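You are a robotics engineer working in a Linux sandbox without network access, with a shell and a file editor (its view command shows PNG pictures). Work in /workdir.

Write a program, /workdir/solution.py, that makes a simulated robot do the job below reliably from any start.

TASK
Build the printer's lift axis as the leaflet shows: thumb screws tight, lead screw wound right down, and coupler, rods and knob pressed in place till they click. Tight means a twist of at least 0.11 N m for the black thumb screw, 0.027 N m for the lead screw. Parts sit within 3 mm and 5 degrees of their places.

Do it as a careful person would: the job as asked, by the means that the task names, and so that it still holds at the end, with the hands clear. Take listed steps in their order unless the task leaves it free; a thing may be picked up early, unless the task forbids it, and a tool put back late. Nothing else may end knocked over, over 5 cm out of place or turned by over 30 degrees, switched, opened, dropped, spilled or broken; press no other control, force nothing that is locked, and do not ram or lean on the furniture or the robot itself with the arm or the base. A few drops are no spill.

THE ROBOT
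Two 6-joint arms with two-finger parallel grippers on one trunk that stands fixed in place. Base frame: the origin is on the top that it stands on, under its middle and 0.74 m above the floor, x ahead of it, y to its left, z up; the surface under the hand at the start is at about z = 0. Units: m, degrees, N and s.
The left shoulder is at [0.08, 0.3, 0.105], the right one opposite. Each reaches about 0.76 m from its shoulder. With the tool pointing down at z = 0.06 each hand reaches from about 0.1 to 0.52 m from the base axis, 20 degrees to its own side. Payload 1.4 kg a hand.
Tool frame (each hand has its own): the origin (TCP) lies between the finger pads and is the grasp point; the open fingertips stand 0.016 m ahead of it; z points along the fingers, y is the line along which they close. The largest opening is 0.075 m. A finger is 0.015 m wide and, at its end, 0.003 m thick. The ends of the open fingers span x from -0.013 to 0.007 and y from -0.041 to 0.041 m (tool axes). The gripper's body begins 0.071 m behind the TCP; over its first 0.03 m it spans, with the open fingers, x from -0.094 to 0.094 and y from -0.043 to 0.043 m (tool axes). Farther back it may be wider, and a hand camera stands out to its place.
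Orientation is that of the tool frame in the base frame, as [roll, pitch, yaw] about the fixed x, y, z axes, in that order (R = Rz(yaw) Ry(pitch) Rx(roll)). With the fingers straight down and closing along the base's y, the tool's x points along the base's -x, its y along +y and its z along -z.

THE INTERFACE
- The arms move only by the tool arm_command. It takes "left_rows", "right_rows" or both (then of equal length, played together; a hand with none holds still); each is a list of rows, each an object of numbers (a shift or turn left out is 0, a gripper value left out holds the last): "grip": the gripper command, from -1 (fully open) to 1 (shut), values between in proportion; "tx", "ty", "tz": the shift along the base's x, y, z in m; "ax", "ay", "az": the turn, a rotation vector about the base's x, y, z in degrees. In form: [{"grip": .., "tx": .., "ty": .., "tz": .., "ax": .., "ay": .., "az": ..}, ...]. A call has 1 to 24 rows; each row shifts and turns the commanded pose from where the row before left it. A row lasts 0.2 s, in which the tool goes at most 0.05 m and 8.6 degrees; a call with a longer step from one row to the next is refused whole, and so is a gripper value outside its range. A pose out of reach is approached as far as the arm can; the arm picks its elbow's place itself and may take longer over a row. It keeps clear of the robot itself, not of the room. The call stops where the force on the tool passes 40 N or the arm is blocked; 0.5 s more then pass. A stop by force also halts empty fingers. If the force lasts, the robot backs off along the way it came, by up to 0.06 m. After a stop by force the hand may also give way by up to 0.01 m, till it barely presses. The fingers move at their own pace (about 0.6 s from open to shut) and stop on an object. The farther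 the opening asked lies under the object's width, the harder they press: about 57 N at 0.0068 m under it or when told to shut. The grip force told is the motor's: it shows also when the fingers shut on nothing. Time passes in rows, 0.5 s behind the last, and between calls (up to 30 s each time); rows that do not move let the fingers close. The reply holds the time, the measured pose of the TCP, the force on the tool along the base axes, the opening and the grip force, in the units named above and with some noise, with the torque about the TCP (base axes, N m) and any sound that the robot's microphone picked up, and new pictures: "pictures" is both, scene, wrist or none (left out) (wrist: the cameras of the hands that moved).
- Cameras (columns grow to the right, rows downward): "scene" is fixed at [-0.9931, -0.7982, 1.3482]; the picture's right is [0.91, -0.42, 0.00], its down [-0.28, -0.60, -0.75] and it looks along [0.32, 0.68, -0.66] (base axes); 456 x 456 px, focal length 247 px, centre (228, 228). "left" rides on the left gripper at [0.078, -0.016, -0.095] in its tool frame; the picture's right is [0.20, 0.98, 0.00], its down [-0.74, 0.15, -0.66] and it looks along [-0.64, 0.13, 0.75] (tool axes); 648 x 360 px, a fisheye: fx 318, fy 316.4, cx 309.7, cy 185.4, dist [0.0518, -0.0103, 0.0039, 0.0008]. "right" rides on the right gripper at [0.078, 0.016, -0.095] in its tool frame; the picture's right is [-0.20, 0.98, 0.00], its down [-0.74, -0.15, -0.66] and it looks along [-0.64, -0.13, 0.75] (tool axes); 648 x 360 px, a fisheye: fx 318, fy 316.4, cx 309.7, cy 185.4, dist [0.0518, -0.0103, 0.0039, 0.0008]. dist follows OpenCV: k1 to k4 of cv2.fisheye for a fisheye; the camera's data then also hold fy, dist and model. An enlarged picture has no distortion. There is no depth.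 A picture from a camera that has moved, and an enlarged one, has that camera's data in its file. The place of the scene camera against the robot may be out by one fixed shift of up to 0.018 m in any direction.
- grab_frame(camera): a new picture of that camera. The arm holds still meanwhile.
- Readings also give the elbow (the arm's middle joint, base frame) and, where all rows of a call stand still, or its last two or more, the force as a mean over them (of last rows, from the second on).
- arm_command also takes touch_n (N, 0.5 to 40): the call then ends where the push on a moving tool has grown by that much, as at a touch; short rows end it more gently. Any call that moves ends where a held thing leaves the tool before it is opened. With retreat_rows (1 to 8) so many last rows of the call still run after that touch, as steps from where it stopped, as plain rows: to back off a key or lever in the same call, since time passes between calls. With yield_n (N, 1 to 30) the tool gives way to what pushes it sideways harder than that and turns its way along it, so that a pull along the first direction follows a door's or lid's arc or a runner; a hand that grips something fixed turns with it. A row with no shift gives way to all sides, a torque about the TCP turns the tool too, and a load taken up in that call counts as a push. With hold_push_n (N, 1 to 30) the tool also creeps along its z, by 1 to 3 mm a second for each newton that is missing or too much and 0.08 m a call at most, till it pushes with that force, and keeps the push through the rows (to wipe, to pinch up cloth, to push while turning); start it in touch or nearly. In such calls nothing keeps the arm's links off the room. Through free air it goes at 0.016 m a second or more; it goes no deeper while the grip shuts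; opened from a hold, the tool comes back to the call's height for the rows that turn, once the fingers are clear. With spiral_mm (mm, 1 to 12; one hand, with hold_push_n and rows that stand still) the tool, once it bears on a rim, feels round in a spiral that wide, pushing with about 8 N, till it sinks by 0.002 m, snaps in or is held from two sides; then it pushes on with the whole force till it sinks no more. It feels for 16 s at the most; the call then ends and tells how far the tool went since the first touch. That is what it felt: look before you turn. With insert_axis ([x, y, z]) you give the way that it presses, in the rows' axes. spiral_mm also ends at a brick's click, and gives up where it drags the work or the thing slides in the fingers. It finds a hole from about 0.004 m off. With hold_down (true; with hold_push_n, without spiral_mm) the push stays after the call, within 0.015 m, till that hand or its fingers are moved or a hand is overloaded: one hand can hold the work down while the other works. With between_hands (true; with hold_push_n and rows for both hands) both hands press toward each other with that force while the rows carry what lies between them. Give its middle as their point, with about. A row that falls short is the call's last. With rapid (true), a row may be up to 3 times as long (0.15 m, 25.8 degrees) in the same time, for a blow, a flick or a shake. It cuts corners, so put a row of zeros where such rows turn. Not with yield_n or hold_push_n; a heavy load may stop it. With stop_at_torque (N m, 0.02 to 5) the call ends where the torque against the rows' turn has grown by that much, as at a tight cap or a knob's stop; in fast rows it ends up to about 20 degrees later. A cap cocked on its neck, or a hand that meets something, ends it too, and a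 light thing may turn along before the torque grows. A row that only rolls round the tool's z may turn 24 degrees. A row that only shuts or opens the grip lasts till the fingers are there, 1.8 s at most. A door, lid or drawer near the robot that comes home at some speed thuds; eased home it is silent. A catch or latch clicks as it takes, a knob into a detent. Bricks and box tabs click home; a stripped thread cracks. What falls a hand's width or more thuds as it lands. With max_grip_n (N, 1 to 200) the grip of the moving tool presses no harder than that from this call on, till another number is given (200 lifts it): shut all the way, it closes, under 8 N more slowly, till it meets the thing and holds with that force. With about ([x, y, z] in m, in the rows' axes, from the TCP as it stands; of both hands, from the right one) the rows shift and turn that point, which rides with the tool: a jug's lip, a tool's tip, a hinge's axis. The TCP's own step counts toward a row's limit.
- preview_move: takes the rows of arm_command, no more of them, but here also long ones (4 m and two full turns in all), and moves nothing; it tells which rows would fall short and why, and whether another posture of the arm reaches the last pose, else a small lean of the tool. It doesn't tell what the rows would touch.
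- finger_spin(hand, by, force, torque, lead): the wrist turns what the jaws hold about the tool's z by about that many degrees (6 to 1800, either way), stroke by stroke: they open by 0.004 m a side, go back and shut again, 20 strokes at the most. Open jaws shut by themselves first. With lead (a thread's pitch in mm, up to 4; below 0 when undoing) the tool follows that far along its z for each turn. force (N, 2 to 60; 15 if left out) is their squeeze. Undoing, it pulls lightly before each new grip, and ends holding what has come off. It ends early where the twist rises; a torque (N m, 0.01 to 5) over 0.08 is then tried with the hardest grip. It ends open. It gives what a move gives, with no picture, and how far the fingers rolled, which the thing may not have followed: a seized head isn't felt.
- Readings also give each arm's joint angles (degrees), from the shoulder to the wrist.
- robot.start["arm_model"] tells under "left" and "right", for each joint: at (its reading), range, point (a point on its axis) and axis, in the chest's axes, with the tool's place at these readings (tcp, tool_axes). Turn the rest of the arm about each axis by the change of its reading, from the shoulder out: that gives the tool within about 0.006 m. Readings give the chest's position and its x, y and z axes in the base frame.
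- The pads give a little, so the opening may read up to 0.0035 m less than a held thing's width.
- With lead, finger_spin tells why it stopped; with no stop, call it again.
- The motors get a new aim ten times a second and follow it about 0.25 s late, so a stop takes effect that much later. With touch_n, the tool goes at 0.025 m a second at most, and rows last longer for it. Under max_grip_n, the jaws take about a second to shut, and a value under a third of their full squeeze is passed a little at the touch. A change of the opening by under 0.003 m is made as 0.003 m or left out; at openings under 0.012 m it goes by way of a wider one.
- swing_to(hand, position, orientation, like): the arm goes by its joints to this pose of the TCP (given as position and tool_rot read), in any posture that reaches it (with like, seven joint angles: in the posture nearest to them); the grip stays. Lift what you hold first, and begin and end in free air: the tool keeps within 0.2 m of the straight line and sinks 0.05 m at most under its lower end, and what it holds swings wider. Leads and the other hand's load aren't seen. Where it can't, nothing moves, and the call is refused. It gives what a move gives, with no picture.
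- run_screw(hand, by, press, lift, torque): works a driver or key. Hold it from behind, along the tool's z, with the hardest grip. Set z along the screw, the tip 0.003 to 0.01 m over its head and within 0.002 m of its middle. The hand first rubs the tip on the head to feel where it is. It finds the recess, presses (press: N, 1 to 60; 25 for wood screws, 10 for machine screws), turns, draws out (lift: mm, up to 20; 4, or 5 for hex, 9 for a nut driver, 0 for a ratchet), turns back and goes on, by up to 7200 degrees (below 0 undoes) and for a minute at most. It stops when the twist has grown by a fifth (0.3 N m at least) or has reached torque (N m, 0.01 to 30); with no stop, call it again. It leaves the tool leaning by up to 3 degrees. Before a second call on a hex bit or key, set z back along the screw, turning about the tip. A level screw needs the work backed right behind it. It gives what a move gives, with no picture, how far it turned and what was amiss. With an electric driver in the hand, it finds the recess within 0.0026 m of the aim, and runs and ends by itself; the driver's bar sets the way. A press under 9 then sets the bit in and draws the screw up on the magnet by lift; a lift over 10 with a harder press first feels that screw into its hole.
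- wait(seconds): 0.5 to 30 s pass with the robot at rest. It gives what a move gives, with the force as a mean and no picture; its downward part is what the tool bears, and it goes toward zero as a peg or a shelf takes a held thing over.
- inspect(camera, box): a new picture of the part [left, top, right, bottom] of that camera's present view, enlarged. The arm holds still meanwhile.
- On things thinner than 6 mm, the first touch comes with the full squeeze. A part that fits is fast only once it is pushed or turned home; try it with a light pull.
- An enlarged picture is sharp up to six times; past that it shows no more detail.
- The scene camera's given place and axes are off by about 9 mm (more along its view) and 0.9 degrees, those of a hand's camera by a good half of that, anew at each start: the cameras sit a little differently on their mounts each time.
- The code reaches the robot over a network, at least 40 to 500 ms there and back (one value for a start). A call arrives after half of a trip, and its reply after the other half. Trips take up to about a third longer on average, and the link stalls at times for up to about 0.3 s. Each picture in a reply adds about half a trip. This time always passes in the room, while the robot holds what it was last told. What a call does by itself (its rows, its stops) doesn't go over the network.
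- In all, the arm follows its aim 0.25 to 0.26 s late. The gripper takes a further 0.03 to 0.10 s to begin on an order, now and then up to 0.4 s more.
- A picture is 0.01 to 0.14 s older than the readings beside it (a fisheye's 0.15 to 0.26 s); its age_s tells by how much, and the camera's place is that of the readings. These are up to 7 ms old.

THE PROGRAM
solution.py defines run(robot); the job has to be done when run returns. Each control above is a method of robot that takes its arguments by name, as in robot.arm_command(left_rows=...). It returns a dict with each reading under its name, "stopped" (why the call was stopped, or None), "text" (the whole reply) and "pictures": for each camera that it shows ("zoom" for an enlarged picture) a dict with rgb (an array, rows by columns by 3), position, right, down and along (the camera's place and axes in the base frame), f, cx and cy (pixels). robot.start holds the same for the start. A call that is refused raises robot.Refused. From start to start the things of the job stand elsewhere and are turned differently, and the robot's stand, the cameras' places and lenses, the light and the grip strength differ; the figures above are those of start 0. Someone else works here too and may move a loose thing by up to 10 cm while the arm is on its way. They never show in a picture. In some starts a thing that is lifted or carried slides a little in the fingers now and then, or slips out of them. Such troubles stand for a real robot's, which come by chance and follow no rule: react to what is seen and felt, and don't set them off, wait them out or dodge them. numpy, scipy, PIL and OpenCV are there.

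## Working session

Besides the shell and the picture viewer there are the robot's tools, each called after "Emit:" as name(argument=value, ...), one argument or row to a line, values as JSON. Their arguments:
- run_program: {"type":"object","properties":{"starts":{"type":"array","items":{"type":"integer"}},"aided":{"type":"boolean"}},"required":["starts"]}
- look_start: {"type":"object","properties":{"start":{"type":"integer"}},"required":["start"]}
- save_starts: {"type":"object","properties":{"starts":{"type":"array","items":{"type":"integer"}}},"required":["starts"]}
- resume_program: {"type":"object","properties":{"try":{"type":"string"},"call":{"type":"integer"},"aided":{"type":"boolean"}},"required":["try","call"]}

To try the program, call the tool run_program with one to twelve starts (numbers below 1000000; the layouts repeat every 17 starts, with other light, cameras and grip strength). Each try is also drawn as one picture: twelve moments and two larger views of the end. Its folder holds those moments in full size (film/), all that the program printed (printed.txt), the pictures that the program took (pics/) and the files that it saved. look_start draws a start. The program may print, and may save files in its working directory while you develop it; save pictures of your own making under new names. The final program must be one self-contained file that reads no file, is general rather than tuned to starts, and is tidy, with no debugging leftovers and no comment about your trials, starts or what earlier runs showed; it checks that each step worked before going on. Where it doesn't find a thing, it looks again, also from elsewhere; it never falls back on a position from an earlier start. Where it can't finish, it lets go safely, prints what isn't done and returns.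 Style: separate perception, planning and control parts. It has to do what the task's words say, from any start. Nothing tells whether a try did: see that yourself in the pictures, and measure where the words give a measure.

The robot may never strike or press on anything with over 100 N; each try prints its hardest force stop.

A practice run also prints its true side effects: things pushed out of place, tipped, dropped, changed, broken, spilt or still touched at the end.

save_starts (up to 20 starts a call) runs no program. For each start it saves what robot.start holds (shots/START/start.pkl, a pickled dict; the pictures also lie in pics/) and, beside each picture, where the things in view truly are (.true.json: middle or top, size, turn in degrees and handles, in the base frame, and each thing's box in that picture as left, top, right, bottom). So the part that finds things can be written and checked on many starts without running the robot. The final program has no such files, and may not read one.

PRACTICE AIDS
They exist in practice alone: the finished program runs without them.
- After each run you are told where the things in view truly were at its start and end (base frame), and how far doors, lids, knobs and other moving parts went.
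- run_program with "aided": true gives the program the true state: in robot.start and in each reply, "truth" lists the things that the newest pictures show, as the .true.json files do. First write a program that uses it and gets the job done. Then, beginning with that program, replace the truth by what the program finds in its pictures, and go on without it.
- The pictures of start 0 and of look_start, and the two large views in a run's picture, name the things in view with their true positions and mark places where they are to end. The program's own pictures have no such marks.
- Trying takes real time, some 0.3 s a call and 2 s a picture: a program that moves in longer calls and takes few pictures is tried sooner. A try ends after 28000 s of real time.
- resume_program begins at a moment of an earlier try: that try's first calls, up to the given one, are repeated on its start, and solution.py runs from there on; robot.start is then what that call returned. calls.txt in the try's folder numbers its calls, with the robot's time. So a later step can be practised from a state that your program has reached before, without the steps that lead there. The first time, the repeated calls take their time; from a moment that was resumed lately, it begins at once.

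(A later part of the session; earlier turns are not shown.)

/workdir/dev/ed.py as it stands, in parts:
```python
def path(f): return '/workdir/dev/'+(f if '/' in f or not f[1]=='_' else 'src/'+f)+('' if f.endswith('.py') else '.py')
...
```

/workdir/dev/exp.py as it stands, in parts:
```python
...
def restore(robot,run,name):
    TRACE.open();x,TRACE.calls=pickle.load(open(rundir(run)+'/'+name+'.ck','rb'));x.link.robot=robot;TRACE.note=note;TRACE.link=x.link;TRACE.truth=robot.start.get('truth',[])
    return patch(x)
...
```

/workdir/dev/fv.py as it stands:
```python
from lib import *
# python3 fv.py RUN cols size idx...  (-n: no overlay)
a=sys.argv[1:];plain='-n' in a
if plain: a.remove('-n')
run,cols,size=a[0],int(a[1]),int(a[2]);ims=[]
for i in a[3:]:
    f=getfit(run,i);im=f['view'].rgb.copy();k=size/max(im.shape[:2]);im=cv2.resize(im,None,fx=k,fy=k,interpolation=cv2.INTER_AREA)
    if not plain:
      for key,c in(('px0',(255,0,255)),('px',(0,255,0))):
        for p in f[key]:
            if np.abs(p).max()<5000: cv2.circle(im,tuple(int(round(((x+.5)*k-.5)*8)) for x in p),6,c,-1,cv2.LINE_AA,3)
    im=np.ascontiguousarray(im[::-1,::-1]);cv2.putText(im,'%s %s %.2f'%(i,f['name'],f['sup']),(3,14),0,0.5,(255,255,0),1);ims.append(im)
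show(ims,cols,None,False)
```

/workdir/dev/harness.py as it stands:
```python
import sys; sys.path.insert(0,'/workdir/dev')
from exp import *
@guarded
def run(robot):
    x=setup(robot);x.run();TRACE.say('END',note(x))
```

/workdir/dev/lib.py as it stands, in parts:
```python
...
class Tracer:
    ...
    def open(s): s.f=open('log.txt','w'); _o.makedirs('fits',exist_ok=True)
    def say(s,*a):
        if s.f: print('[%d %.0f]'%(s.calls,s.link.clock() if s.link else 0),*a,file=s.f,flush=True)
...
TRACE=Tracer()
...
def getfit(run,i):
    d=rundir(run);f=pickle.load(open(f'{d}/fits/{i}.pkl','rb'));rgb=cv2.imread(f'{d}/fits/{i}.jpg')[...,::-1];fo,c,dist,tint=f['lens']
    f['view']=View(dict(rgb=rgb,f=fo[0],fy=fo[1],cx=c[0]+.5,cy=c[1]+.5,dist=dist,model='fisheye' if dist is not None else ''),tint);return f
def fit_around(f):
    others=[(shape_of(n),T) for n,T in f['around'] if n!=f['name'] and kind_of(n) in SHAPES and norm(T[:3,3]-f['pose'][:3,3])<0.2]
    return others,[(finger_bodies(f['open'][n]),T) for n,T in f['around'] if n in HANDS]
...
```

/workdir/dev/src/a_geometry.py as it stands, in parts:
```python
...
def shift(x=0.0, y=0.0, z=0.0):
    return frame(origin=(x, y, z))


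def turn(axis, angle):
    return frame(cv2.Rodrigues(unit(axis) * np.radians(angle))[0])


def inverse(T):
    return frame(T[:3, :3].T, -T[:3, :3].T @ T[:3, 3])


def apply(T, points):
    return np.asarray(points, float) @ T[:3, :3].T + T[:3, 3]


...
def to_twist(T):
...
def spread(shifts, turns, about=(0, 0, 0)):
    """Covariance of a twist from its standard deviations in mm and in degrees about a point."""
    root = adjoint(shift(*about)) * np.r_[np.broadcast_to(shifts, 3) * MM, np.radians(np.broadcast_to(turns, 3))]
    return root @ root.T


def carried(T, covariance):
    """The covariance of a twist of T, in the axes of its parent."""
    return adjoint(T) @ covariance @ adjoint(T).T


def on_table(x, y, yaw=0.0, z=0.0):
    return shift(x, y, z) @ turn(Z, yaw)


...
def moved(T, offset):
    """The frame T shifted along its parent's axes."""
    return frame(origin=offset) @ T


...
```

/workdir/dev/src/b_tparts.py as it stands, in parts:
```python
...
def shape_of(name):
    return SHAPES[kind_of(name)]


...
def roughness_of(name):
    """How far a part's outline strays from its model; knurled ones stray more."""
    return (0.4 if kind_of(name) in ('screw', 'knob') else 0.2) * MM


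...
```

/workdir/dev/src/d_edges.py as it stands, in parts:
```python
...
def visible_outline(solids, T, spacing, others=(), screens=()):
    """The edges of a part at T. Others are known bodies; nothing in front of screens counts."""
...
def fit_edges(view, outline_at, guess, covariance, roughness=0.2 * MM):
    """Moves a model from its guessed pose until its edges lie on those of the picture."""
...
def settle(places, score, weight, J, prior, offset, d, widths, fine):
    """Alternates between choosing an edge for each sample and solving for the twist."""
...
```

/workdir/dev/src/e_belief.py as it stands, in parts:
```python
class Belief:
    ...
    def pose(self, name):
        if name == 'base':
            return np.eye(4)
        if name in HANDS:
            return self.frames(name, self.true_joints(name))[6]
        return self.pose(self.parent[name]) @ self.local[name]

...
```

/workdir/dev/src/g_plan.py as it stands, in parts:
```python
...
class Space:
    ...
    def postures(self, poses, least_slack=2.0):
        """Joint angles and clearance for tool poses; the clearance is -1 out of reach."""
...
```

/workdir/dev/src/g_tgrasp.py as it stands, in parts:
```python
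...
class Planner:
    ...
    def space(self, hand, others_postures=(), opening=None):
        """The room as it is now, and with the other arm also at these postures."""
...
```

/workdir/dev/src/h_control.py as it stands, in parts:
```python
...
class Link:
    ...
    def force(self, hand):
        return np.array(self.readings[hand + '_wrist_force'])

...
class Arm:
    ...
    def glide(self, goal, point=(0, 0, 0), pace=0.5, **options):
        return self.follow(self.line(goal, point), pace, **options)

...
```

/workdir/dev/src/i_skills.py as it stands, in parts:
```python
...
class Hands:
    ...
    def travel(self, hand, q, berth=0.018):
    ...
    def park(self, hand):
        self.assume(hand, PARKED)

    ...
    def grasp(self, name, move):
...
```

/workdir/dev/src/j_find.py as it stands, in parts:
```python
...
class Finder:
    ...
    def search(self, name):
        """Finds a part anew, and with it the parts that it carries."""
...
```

View /tmp/a.png

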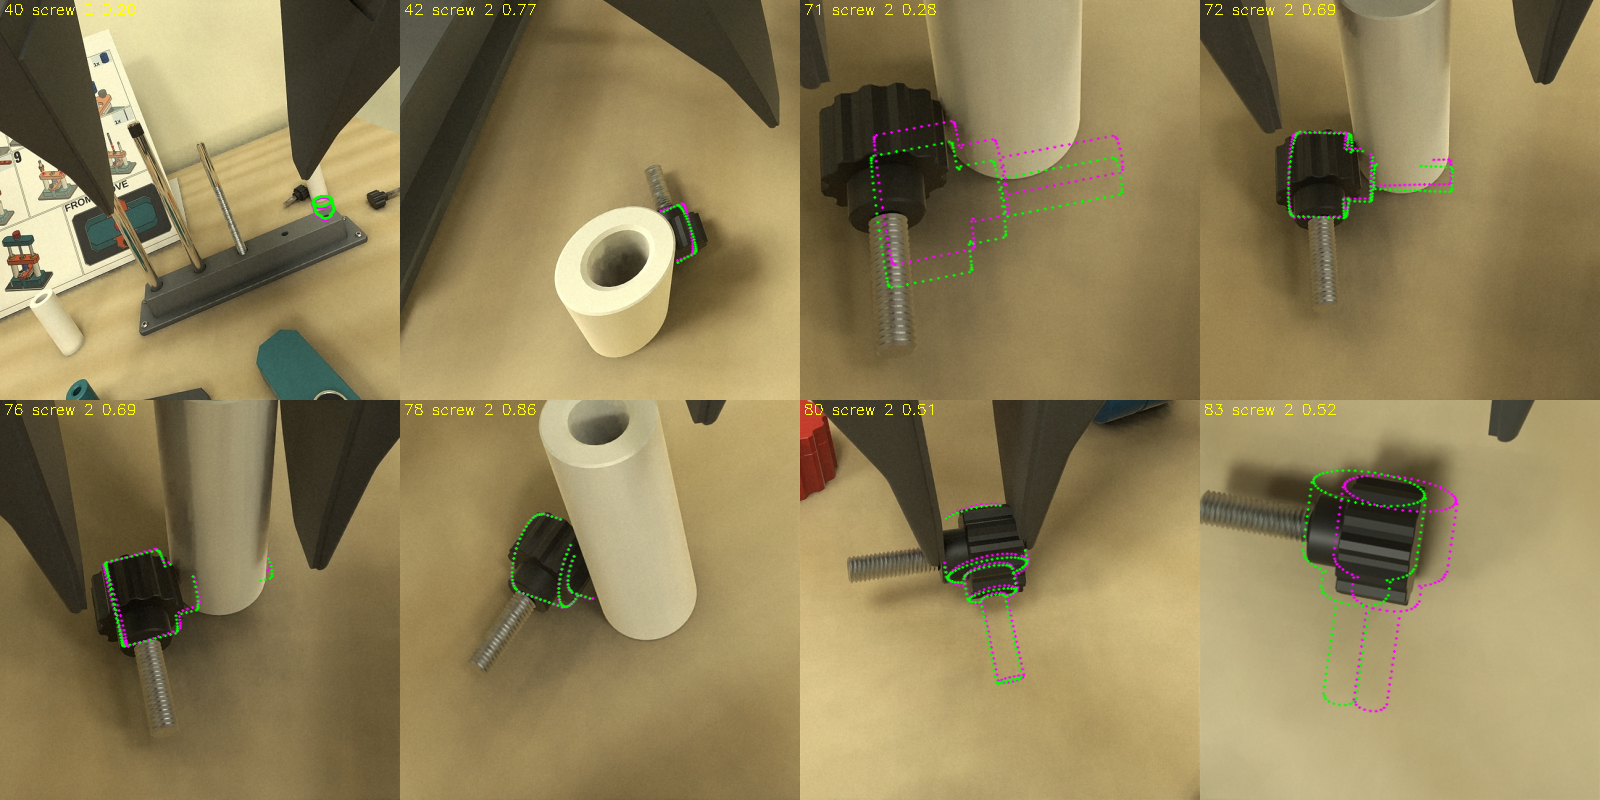

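```bash
cd /workdir/dev && grep -E "^\[(59[0-9]|60[0-9]|61[0-9]|62[0-9]) " ../runs/044_start1/log.txt | cut -c1-150; cat > t1.py <<'E'
from exp import *
res={}
F=[getfit('044_start1/',i) if 0 else getfit('044_start1',i) for i in (154,155,156,157)]
for f in F:
    print(f['hand'],f['view'].rgb.shape)
    hand=dict(f['around'])['left'];grasp=inverse(f['guess'])@hand
    ar=fit_around(f);oa=lambda T:visible_outline(shape_of('rod'),T,0.0035,*ar)
    out=[]
    for dz in (0,-5,-10,-15,-20):
        for dx in (-4,0,4):
          for a in (-12,-6,0,6,12):
            ch=grasp@shift(*PINCH)@turn(Y,a)@shift(dx*MM,0,0)@shift(*-PINCH)@inverse(grasp)@shift(z=dz*MM)
            fit=fit_edges(f['view'],oa,f['guess']@ch,carried(inverse(ch)@grasp,spread([2,0.4,2],[0.5,3,0.5],PINCH)),roughness_of('rod'))
            g=inverse(grasp)@inverse(f['guess'])@fit.pose@grasp
            out.append((round(fit.support,2),fit.samples,((apply(g,PINCH)-PINCH)*1e3).round(1).tolist(),np.degrees(to_twist(g)[3:]).round(1).tolist()))
    for o in sorted(out)[::-1][:4]: print(o)
E
python3 t1.py
```

```text
[591 1076] gripped name=rod 1 w=0.009 miss=[0.2 0.  0.1]
[598 1098] fit#152 right foot sup 0.87 n 244 surprise 1.2  [ 1.2  0.1  0.   0.  -0.  -0.3]
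[599 1098] fit#153 left foot sup 0.87 n 290 surprise 1.6  [-0.1 -1.2  0.1 -0.1  0.  -0. ]
[600 1098] fit#154 right rod 1 sup 0.27 n 83 surprise 2.3 BAD [ 5.1  0.   0.  -0.  -1.5  0. ]
[601 1098] fit#155 left rod 1 sup 0.35 n 118 surprise 1.3 BAD [ 0.4  0.4  0.4  0.1 -0.8 -0. ]
[603 1098] hunt name=rod 1 merit=0.49 change=[ 10.8  -0.3 -10.1  -0.5  -4.5   0.8]
[603 1098] fit#156 right rod 1 sup 0.61 n 79 surprise 2.6  [-0.1 -0.1 -6.   0.   0.   0. ]
[603 1098] fit#157 left rod 1 sup 0.37 n 90 surprise 2.0 BAD [-0.3  0.6  0.4  0.3  0.5  0. ]
[603 1098] hunt name=rod 1 merit=0.4608 change=[10.6  0.2 -7.6  0.9 -4.4  0. ]
[603 1098] fit#158 right rod 1 sup 0.58 n 86 surprise 0.8  [ 0.   0.  -1.9  0.  -0.   0. ]
[603 1098] fit#159 left rod 1 sup 0.24 n 104 surprise 1.9 BAD [-0.4  1.9 -0.1  0.6  0.1 -0. ]
[603 1098] hunt name=rod 1 merit=0.4519 change=[10.7 -1.3 -7.9 -0.3 -4.5 -0.8]
[603 1098] fit#160 right rod 1 sup 0.57 n 84 surprise 0.9  [ 0.  0. -2.  0.  0.  0.]
[603 1098] fit#161 left rod 1 sup 0.29 n 104 surprise 2.0 BAD [ 0.5  1.9 -0.1  0.7 -0.4 -0. ]
[614 1115] SETTLE [[1.0, 0.8, 10.1], [2.9, 0.4, 9.9], [4.7, -0.1, 9.4], [6.8, -0.9, 8.8], [7.7, -0.9, 8.9], [8.2, -1.2, 8.4], [10.2, -1.9, 8.3], [10.9
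[615 1116] MISHAP Setback the rod 1 does not go in ['fit', 'put', 'lower', 'enter']
[623 1136] fit#162 right foot sup 0.81 n 302 surprise 1.2  [ 0.3 -0.2  0.4  0.1 -0.  -0.1]
[624 1136] fit#163 left foot sup 0.96 n 112 surprise 1.4  [ 0.6 -0.  -0.  -0.  -0.   0.2]
[625 1136] fit#164 right rod 1 sup 0.45 n 80 surprise 3.1  [ 4.7 -0.2 -0.7  0.1 -0.5 -0. ]
[626 1136] fit#165 left rod 1 sup 0.11 n 88 surprise 0.1 BAD [-0. -0. -0. -0.  0.  0.]
right (648, 648, 3)
(0.7, 77, [-6.1, -0.0, 17.3], [-0.0, -4.5, -0.0])
(0.69, 77, [-6.2, 0.0, 17.5], [0.1, -4.4, 0.0])
(0.69, 75, [-6.2, -0.0, 17.5], [0.1, -4.4, 0.0])
(0.68, 76, [-6.0, -0.0, 17.4], [0.1, -4.5, 0.0])
left (648, 648, 3)
(0.56, 114, [-0.2, -0.3, 2.9], [-0.9, -8.2, -0.3])
(0.55, 101, [-5.2, 0.3, 7.3], [-1.1, -9.2, -0.3])
(0.54, 83, [-2.1, -0.0, 16.6], [-1.6, -9.3, -0.6])
(0.52, 110, [-2.8, 0.1, 7.6], [-0.7, -7.1, -0.2])
right (648, 648, 3)
(0.73, 67, [-4.3, -0.1, 16.9], [-0.0, -0.0, -0.0])
(0.7, 76, [-1.7, -0.1, 7.6], [-0.0, -0.2, -0.0])
(0.7, 76, [-1.8, -0.1, 7.7], [0.0, -0.1, 0.0])
(0.7, 66, [-4.5, -0.2, 17.9], [-0.0, -0.1, -0.0])
left (648, 648, 3)
(0.49, 74, [-2.1, -0.8, 6.3], [-1.1, -7.8, -0.4])
(0.47, 89, [-1.9, 0.1, -0.6], [-1.0, -1.2, -0.3])
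(0.46, 89, [-2.0, 0.1, -0.6], [-1.0, -1.3, -0.3])
(0.45, 82, [-0.2, -0.6, 3.1], [-1.6, -6.5, -0.6])
```

```bash
cd /workdir/dev && grep -E "^\[(87[0-9]|88[0-9]) " ../runs/044_start2/log.txt | cut -c1-260; sed -n 876,890p ../runs/044_start2/calls.txt; ls ../runs/044_start2/ | tr '\n' ' '; ls ../runs/044_start2/pics | sed -n '200,215p' | tr '\n' ' '
```

```text
[873 1393] fit#181 left coupler sup 0.92 n 94 surprise 0.8  [-0.1  0.   0.2  0.2  0.2  0. ]
[878 1400] lowered name=coupler height=0.3516 floor=0.0 F=[0.1 0.8 1.1]
[880 1402] move name=coupler hand=left cost=6.3528 tilt=44.0 pinch=[0.0014 0.     0.0164] relay=False
[883 1405] fit#182 left coupler sup 0.94 n 160 surprise 1.9  [ 0.3 -4.6  0.5 -0.1 -0.1  0. ]
[885 1406] fit#183 left coupler sup 0.94 n 156 surprise 1.2  [-0.   0.7 -0.7  0.8  0.1  0. ]
[886 1406]   reply arm_command {} stopped in row 4 (left hand): the force on the tool passed its limit at 40 N (the readings are from after the stop); the commanded pose is now the measured one []
[886 1408] MISHAP Setback the left arm stopped: stopped in row 4 (left hand): the force on the tool passed its limit at 40 N (the readings are from after the stop); the commanded pose is now the measured one ['fit', 'fetch', 'take', 'grasp', 'close_on', 'glide
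[888 1410] move name=coupler hand=right cost=7.148 tilt=60.0 pinch=[-0.0017  0.      0.016 ] relay=False
876 1396.8 s arm_command
877 1398.2 s arm_command
878 1399.7 s arm_command
879 1400.7 s arm_command
880 1402.4 s arm_command
881 1404.0 s arm_command
882 1404.8 s arm_command
883 1405.0 s inspect
884 1406.5 s arm_command
885 1406.7 s inspect
886 1408.3 s arm_command
887 1409.2 s swing_to
888 1410.0 s swing_to
889 1411.4 s arm_command
890 1415.1 s arm_command
0000.ck 0126.ck 0168.ck 0208.ck 0248.ck 0332.ck 0440.ck 0559.ck 0590.ck 0972.ck 1007.ck 1044.ck 1084.ck 1114.ck 1145.ck 1176.ck 1210.ck 1245.ck 1353.ck 1391.ck calls.txt film film.png fits log.pkl log.txt pics printed.txt solution.py 1231_zoom.png 1232_zoom.json 1232_zoom.png 1233_zoom.json 1233_zoom.png 1234_zoom.json 1234_zoom.png 1243_zoom.json 1243_zoom.png 1244_zoom.json 1244_zoom.png 1249_zoom.json 1249_zoom.png 1251_zoom.json 1251_zoom.png 1260_zoom.json 
```

```bash
cd /workdir/dev && cat > t1.py <<'E'
from exp import *
f=getfit('044_start2',183);print(f['q'].round(),[(n,(f['cam']@T)[:3,3].round(3).tolist()) for n,T in f['around']])
E
python3 t1.py; python3 fv.py 044_start2 3 500 181 182 183
```

```text
[-44.  -1. 141.  -2.   1.  -1.] [('left stand', [0.047, 0.3, 0.004]), ('right stand', [0.067, -0.295, -0.001]), ('left camera', [0.207, 0.13, 0.037]), ('right camera', [0.028, -0.115, 0.148]), ('foot', [0.23, -0.157, -0.0]), ('stand', [0.414, -0.268, 0.0]), ('carriage', [0.303, -0.308, -0.0]), ('strap', [0.23, -0.157, 0.046]), ('motor', [0.23, -0.157, 0.008]), ('knob', [0.409, 0.178, 0.0]), ('coupler', [0.331, 0.019, 0.01]), ('bushing 1', [0.216, -0.045, 0.0]), ('bushing 2', [0.503, -0.243, -0.0]), ('sleeve 1', [0.398, 0.02, 0.0]), ('sleeve 2', [0.275, -0.008, 0.0]), ('top block', [0.528, -0.38, 0.0]), ('rod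 1', [0.415, -0.184, 0.005]), ('rod 2', [0.415, -0.226, 0.005]), ('screw 1', [0.21, -0.133, 0.037]), ('lead screw', [0.414, -0.268, 0.005]), ('screw 2', [0.25, -0.18, 0.037]), ('left', [0.304, 0.046, 0.023]), ('right', [0.142, -0.147, 0.122])]
```

View /tmp/a.png

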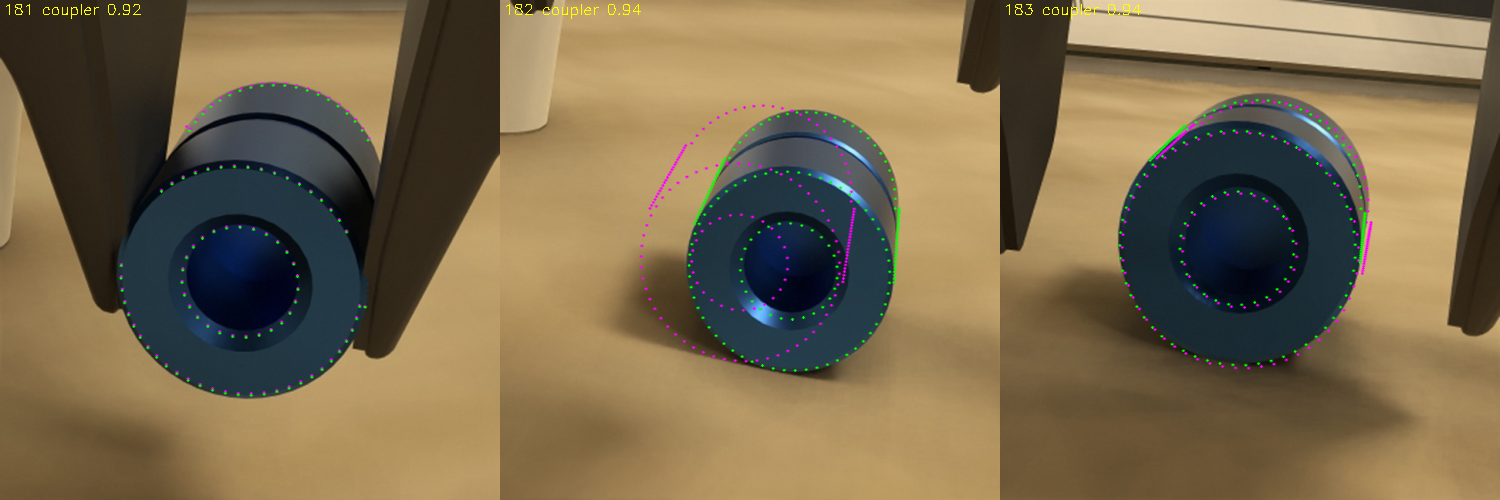

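```bash
cd /workdir && cat > solution.py <<'E'
import sys; sys.path.insert(0,'/workdir/dev')
from exp import *
@guarded
def run(robot):
    x=restore(robot,'044_start2','0126');b=x.belief;H=x.hands
    H.park('right');h='left';arm=H.arms[h]
    for tilt,roll in ((52,0),(60,0),(72,0),(60,22),(60,-22),(46,0)):
        sp=x.planner.space(h);best=None
        for px,py,yaw in itertools.product(np.arange(0.2,0.46,0.02),np.arange(0.0,0.3,0.02),range(-80,20,10)):
            T=on_table(px,py,yaw)@turn(X,roll)@turn(Y,-tilt)@DOWN
            low=(apply(T,sp.on_tool[:,:3])[:,2]-sp.on_tool[:,3]).min();T=moved(T,(0.03-low)*Z)
            best=best if best is not None else []
            best.append(T)
        P=np.array(best);q,g=sp.postures(P,8);q2,g2=sp.postures(moved(P,-0.018*Z),8);i=np.argmax(np.minimum(g,g2+0.018)-1e-5*np.abs(q[:,4]).clip(0,99) if 0 else np.nan_to_num(np.minimum(g,g2+0.018)))
        T=P[i];TRACE.say('POSE',tilt,roll,T[:3,3],g[i],g2[i],q[i].round())
        H.travel(h,q[i]);arm.settle(T)
        for d in (0.016,0.02,0.023,0.026,0.029,0.032,0.035,0.039):
            r=arm.glide(moved(T,-d*Z),pace=0.08,push=0.0,rest=2)
            z=apply(arm.pose(),sp.on_tool[:,:3])[:,2]-sp.on_tool[:,3]
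            TRACE.say('aim gap %.1f model gap %.1f ball %d/%d tip %.1f'%(30-d*1e3,z.min()*1e3,z.argmin(),len(z),z[:6].min()*1e3),x.link.force(h),x.link.readings[h+'_moment'],r['stopped'])
            if r['stopped']: break
        arm.glide(moved(T,0.02*Z),push=0.0)
E
```

```text
(no output)
```

Emit:
resume_program(
  try="044_start2",
  call=126,
  aided=true,
)

```text
start 2: the program ran to its end; ended at 374 s after 82 calls; force stops 0; side effects: none; picture: runs/045_start2/film.png
truly, at the start (base frame, m): axis foot middle [0.227, -0.158, 0.023], turned -140.0 degrees; lift motor middle [0.373, -0.055, 0.03], turned 119.0 degrees; motor strap middle [0.31, 0.124, 0.004], turned -93.0 degrees; stop sleeve middle [0.394, 0.019, 0.03], turned 170.0 degrees; brass bushing middle [0.501, -0.245, 0.012], turned -14.0 degrees; lift carriage middle [0.301, -0.311, 0.01], turned -157.0 degrees; top block middle [0.527, -0.382, 0.009], turned -41.0 degrees; black thumb screw middle [0.412, -0.312, 0.026], turned 90.0 degrees; guide rod middle [0.412, -0.186, 0.09], turned 90.0 degrees; black thumb screw middle [0.418, -0.405, 0.009], turned -134.0 degrees; guide rod middle [0.412, -0.225, 0.09], turned 90.0 degrees; shaft coupler middle [0.353, 0.227, 0.01], turned 21.0 degrees; lead screw middle [0.412, -0.273, 0.073], turned 91.0 degrees; jog knob middle [0.405, 0.178, 0.009], turned 43.0 degrees; filament drive wheel middle [0.38, 0.322, 0.009], turned 90.0 degrees; output bearing middle [0.317, 0.322, 0.004], turned 90.0 degrees
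truly, at the end (base frame, m): axis foot middle [0.227, -0.158, 0.023], turned -140.0 degrees; lift motor middle [0.373, -0.055, 0.03], turned 119.0 degrees; motor strap middle [0.31, 0.124, 0.004], turned -93.0 degrees; stop sleeve middle [0.394, 0.019, 0.03], turned 170.0 degrees; brass bushing middle [0.501, -0.245, 0.012], turned -14.0 degrees; lift carriage middle [0.301, -0.311, 0.01], turned -157.0 degrees; top block middle [0.527, -0.382, 0.009], turned -41.0 degrees; black thumb screw middle [0.412, -0.312, 0.026], turned 90.0 degrees; guide rod middle [0.412, -0.186, 0.09], turned 90.0 degrees; black thumb screw middle [0.418, -0.405, 0.009], turned -134.0 degrees; guide rod middle [0.412, -0.228, 0.09], turned 90.0 degrees; shaft coupler middle [0.353, 0.227, 0.01], turned 21.0 degrees; lead screw middle [0.412, -0.273, 0.073], turned 91.0 degrees; jog knob middle [0.405, 0.178, 0.009], turned 43.0 degrees; output carrier middle [0.247, 0.335, 0.018], turned -105.0 degrees; output bearing middle [0.317, 0.322, 0.004], turned 90.0 degrees
```

```bash
cd /workdir && cat runs/045*/log.txt | cut -c1-150
```

```text
[127 226] POSE 52 0 [0.2    0.02   0.0556] 0.03 0.01200000000000006 [-74. -13. 144.   6. -33. -32.]
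[131 234] aim gap 14.0 model gap 14.2 ball 96/97 tip 25.8 [0.2 0.4 1.1] [0.01, 0.0, -0.08] None
[132 237] aim gap 10.0 model gap 10.7 ball 96/97 tip 22.3 [-0.3  0.6  1.2] [0.06, -0.02, 0.01] None
[133 239] aim gap 7.0 model gap 8.3 ball 96/97 tip 19.6 [0.3 0.2 1. ] [-0.01, 0.02, 0.02] None
[134 241] aim gap 4.0 model gap 3.6 ball 96/97 tip 15.4 [ 0.5 -0.9 -0.1] [0.04, 0.01, -0.02] None
[135 243] aim gap 1.0 model gap 1.4 ball 96/97 tip 12.6 [-0.5 -0.4  1.7] [0.03, 0.03, 0.0] None
[136 244] aim gap -2.0 model gap -1.6 ball 96/97 tip 10.6 [ 0.2 -0.6  1. ] [-0.02, -0.01, 0.01] None
[137 247] aim gap -5.0 model gap -5.0 ball 96/97 tip 6.9 [0.1 0.5 0.8] [0.03, 0.02, -0.03] None
[138 249] aim gap -9.0 model gap -8.4 ball 96/97 tip 3.2 [-0.5  0.2  0.8] [0.01, -0.01, -0.02] None
[139 250] POSE 60 0 [0.2    0.     0.0741] 0.03 0.012000000000000025 [-70. -19. 152. -11. -17. -11.]
[149 263] aim gap 14.0 model gap 14.4 ball 96/97 tip 46.1 [-0.1  1.   0.8] [0.02, -0.03, 0.01] None
[150 266] aim gap 10.0 model gap 10.1 ball 96/97 tip 41.6 [0.1 0.4 0.7] [0.02, 0.02, 0.01] None
[151 268] aim gap 7.0 model gap 7.5 ball 96/97 tip 39.1 [-0.1 -0.5  1.5] [0.02, 0.06, -0.02] None
[152 269] aim gap 4.0 model gap 4.6 ball 96/97 tip 35.6 [ 0.2 -0.2  0.8] [0.02, 0.04, -0.03] None
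[153 272] aim gap 1.0 model gap 1.4 ball 96/97 tip 32.6 [-0.1  1.   0.3] [0.02, 0.01, -0.01] None
[154 274] aim gap -2.0 model gap -2.1 ball 96/97 tip 29.4 [-0.7 -0.5  0.3] [0.0, 0.02, 0.01] None
[155 275] aim gap -5.0 model gap -4.9 ball 96/97 tip 26.9 [ 0.9  0.7 -0.5] [0.03, -0.02, -0.01] None
[156 277] aim gap -9.0 model gap -8.7 ball 96/97 tip 23.0 [-0.2  0.5  0.8] [0.01, 0.02, -0.02] None
[157 279] POSE 72 0 [0.2   0.    0.101] 0.03 0.012000000000000066 [-57. -26. 160. -26.  12.   3.]
[162 287] aim gap 14.0 model gap 14.9 ball 96/97 tip 75.7 [ 0.3 -0.4  0.5] [0.01, 0.04, 0.03] None
[163 290] aim gap 10.0 model gap 10.2 ball 96/97 tip 71.5 [ 0.4 -0.1  1.1] [0.05, 0.02, 0.02] None
[164 292] aim gap 7.0 model gap 6.3 ball 96/97 tip 67.8 [-0.4  0.2  0.9] [0.02, -0.04, 0.01] None
[165 294] aim gap 4.0 model gap 3.7 ball 96/97 tip 65.0 [ 0.  -0.5  1.8] [0.02, 0.01, 0.05] None
[166 296] aim gap 1.0 model gap 1.3 ball 96/97 tip 62.1 [-0.2  0.3  0. ] [0.04, 0.06, -0.04] None
[167 298] aim gap -2.0 model gap -2.0 ball 96/97 tip 59.1 [0.9 0.1 1.3] [0.03, 0.04, -0.02] None
[168 300] aim gap -5.0 model gap -3.9 ball 96/97 tip 56.9 [-0.1 -0.3  0.5] [0.03, 0.03, 0.01] None
[169 302] aim gap -9.0 model gap -6.4 ball 96/97 tip 54.9 [-0.5  4.3  9.2] [1.6, 0.72, -0.2] None
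[170 304] POSE 60 22 [0.2    0.     0.0785] 0.03 0.0120000000000001 [-65. -22. 156. -16.   3.  26.]
[173 310] aim gap 14.0 model gap 14.2 ball 96/97 tip 36.7 [0.5 0.7 0.7] [-0.01, 0.0, -0.03] None
[174 312] aim gap 10.0 model gap 10.0 ball 96/97 tip 32.7 [-0.6  0.6  1. ] [0.03, 0.01, 0.02] None
[175 314] aim gap 7.0 model gap 6.7 ball 96/97 tip 28.7 [1.3 0.4 1.1] [0.03, 0.02, -0.04] None
[176 315] aim gap 4.0 model gap 4.2 ball 96/97 tip 27.0 [0.2 0.8 1.8] [0.02, -0.01, 0.0] None
[177 317] aim gap 1.0 model gap 1.5 ball 96/97 tip 24.1 [ 0.  -0.3  0.3] [0.02, 0.05, -0.02] None
[178 319] aim gap -2.0 model gap -2.2 ball 96/97 tip 21.1 [-0.3  0.1  0.8] [0.01, -0.04, 0.02] None
[179 321] aim gap -5.0 model gap -4.2 ball 96/97 tip 18.5 [-0.2  0.1  1.2] [0.0, 0.02, -0.01] None
[180 323] aim gap -9.0 model gap -7.7 ball 96/97 tip 14.2 [0.2 0.3 0.9] [0.02, 0.02, 0.02] None
[181 325] POSE 60 -22 [0.2    0.     0.0665] 0.03 0.0120000000000001 [-58. -19. 158. -21.   4. -24.]
[185 332] aim gap 14.0 model gap 13.9 ball 96/97 tip 23.9 [0.2 1.  0.8] [0.01, 0.02, -0.01] None
[186 334] aim gap 10.0 model gap 8.5 ball 96/97 tip 18.6 [ 0.2 -0.1  0.9] [0.02, -0.01, 0.03] None
[187 336] aim gap 7.0 model gap 6.2 ball 96/97 tip 15.4 [-0.2 -0.3  1. ] [-0.01, 0.01, -0.04] None
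[188 338] aim gap 4.0 model gap 4.0 ball 96/97 tip 13.1 [-0.2 -0.7  0.6] [0.01, 0.01, 0.01] None
[189 340] aim gap 1.0 model gap 1.8 ball 96/97 tip 10.9 [0.1 0.3 1.1] [0.0, 0.0, -0.02] None
[190 342] aim gap -2.0 model gap -0.5 ball 96/97 tip 8.9 [0.1 1.4 0.4] [0.0, -0.02, 0.02] None
[191 343] aim gap -5.0 model gap -4.5 ball 96/97 tip 5.2 [0.6 1.1 0. ] [0.01, 0.04, 0.03] None
[192 346] aim gap -9.0 model gap -8.3 ball 96/97 tip 3.2 [0.8 1.7 5.8] [0.49, 0.49, -0.26] None
[193 347] POSE 46 0 [0.2    0.02   0.0446] 0.03 0.012000000000000106 [-58. -14. 146.   3.   9.   8.]
[200 357] aim gap 14.0 model gap 15.4 ball 5/97 tip 15.4 [-1.1  0.3  0.8] [0.03, 0.03, 0.03] None
[201 359] aim gap 10.0 model gap 12.0 ball 5/97 tip 12.0 [ 0.5 -0.1  1.3] [0.01, 0.04, -0.02] None
[202 362] aim gap 7.0 model gap 8.5 ball 4/97 tip 8.5 [-0.1  0.3  1. ] [-0.01, -0.01, 0.01] None
[203 364] aim gap 4.0 model gap 5.6 ball 5/97 tip 5.6 [0.8 0.3 0.4] [0.02, -0.01, -0.05] None
[204 366] aim gap 1.0 model gap 2.4 ball 5/97 tip 2.4 [-0.1 -0.3  0.1] [-0.01, 0.02, -0.07] None
[205 368] aim gap -2.0 model gap 2.4 ball 4/97 tip 2.4 [-0.9  2.4  4.4] [0.01, -0.1, 0.06] None
[206 370] aim gap -5.0 model gap 2.0 ball 4/97 tip 2.0 [-3.   3.1  7. ] [0.07, -0.02, 0.07] None
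[207 372] aim gap -9.0 model gap 1.0 ball 96/97 tip 1.8 [-3.7  5.6 10.3] [0.06, 0.02, -0.01] None
```

```bash
cd /workdir/dev && cp harness.py ../solution.py && cat > t1.py <<'E'
import re,glob,collections
D=collections.defaultdict(list)
for f in sorted(glob.glob('/workdir/runs/04[24]_*/log.txt')):
    held=None
    for l in open(f):
        m=re.search(r'move name=(.*) hand=(\w+)',l)
        if m: hand=m[2]
        m=re.search(r'gripped name=(.*) w=',l)
        if m: held=m[1];n=0
        if 'lowered' in l or 'MISHAP' in l: held=None
        m=re.search(r'fit#(\d+) (\w+) (.*) sup (\S+) n (\d+)',l)
        if m and m[3]==held:
            n+=1
            if n<=2: D[re.sub(r' \d$','',held),'own' if m[2]==hand else 'watch'].append(int(float(m[4])*100))
for k in sorted(D): print(k,sorted(D[k]))
E
python3 t1.py; grep -n "def part_balls" -A14 src/b_tparts.py; grep -n "def is_long" -A3 src/*.py; grep -n "^def \|^class " src/b_tparts.py
```

```text
('bushing', 'own') [93, 95, 95, 96, 98, 98, 98, 99, 99, 99, 99, 99, 99, 99, 100, 100]
('bushing', 'watch') [69, 80, 87, 89, 96, 97, 97, 97, 98, 98, 100, 100, 100]
('carriage', 'own') [70, 83, 85, 91, 91, 91, 92, 92]
('carriage', 'watch') [84, 85, 88, 89, 92]
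('coupler', 'own') [69, 76, 77, 80, 82, 84, 88, 93, 93, 98, 100, 100]
('coupler', 'watch') [89, 93, 93, 94, 96, 99, 100]
('knob', 'own') [67, 70, 79, 86, 92, 94]
('knob', 'watch') [74, 93, 98, 100]
('lead screw', 'own') [86, 88, 97, 98, 100]
('lead screw', 'watch') [66, 75, 91, 98, 100]
('motor', 'own') [89, 89, 90, 92, 93, 93, 94, 95]
('motor', 'watch') [35, 72, 73, 80, 80, 86, 91]
('rod', 'own') [35, 40, 55, 55, 60, 66, 66, 69, 71, 72, 73, 80, 81]
('rod', 'watch') [27, 71, 84, 89, 91, 92, 94, 94, 95, 95, 97, 100, 100]
('screw', 'own') [38, 51, 90, 93, 93, 93, 93, 93, 93, 94, 94, 95, 96, 96, 97, 99, 100, 100, 100, 100, 100, 100, 100, 100, 100, 100, 100]
('screw', 'watch') [64, 65, 68, 75, 85, 88, 90, 93, 95, 96, 97, 97, 100, 100, 100]
('sleeve', 'own') [67, 69, 82, 89, 90, 91, 93, 94, 94, 94, 95, 96]
('sleeve', 'watch') [71, 77, 80, 88, 90, 90, 93, 95, 97, 98]
('strap', 'own') [79, 97, 97, 98, 98, 98, 99, 99]
('strap', 'watch') [15, 85, 87, 89, 92, 92, 93, 94]
('top block', 'own') [62, 64, 65, 65, 67, 75]
('top block', 'watch') [61, 63, 71, 76]
59:def part_balls(name):
60-    """Balls (x, y, z, radius) that fill a part."""
61-    balls = []
62-    for solid in shape_of(name):
63-        low, high = bounds([solid])
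64-        radius = float(np.clip((high - low).min() / 2, 0.004, 0.011))
65-        spans = [np.linspace(a + radius, b - radius, 1 + int((b - a) / radius / 2)) if b - a > 2.4 * radius
66-                 else [(a + b) / 2] for a, b in zip(low, high)]
67-        balls += [(*centre, radius) for centre in itertools.product(*spans)]
68-    return np.array(balls)
69-
70-
71-SYMMETRY = {'foot': 2, 'motor': 4, 'strap': 2, 'carriage': 2, 'top block': 2, 'stand': 2}
72-
73-
src/b_tparts.py:88:def is_long(name):
src/b_tparts.py-89-    return top_of(name)[2] > 0.1
src/b_tparts.py-90-
src/b_tparts.py-91-
3:def bar(colour, z0, z1, holes=()):
37:def kind_of(name):
41:def shape_of(name):
45:def bounds(solids):
51:def middle_of(name):
55:def corners_of(solids):
59:def part_balls(name):
74:def symmetry_of(name):
79:def roughness_of(name):
84:def top_of(name):
88:def is_long(name):
92:def end_for_end(name):
96:def main_solid(name):
100:def heart_of(name):
104:def reach_of(name):
108:def is_lying(pose):
112:def yaws_of(name, rest, step_):
122:def laid_down(name, T):
127:def resting_poses(name):
```

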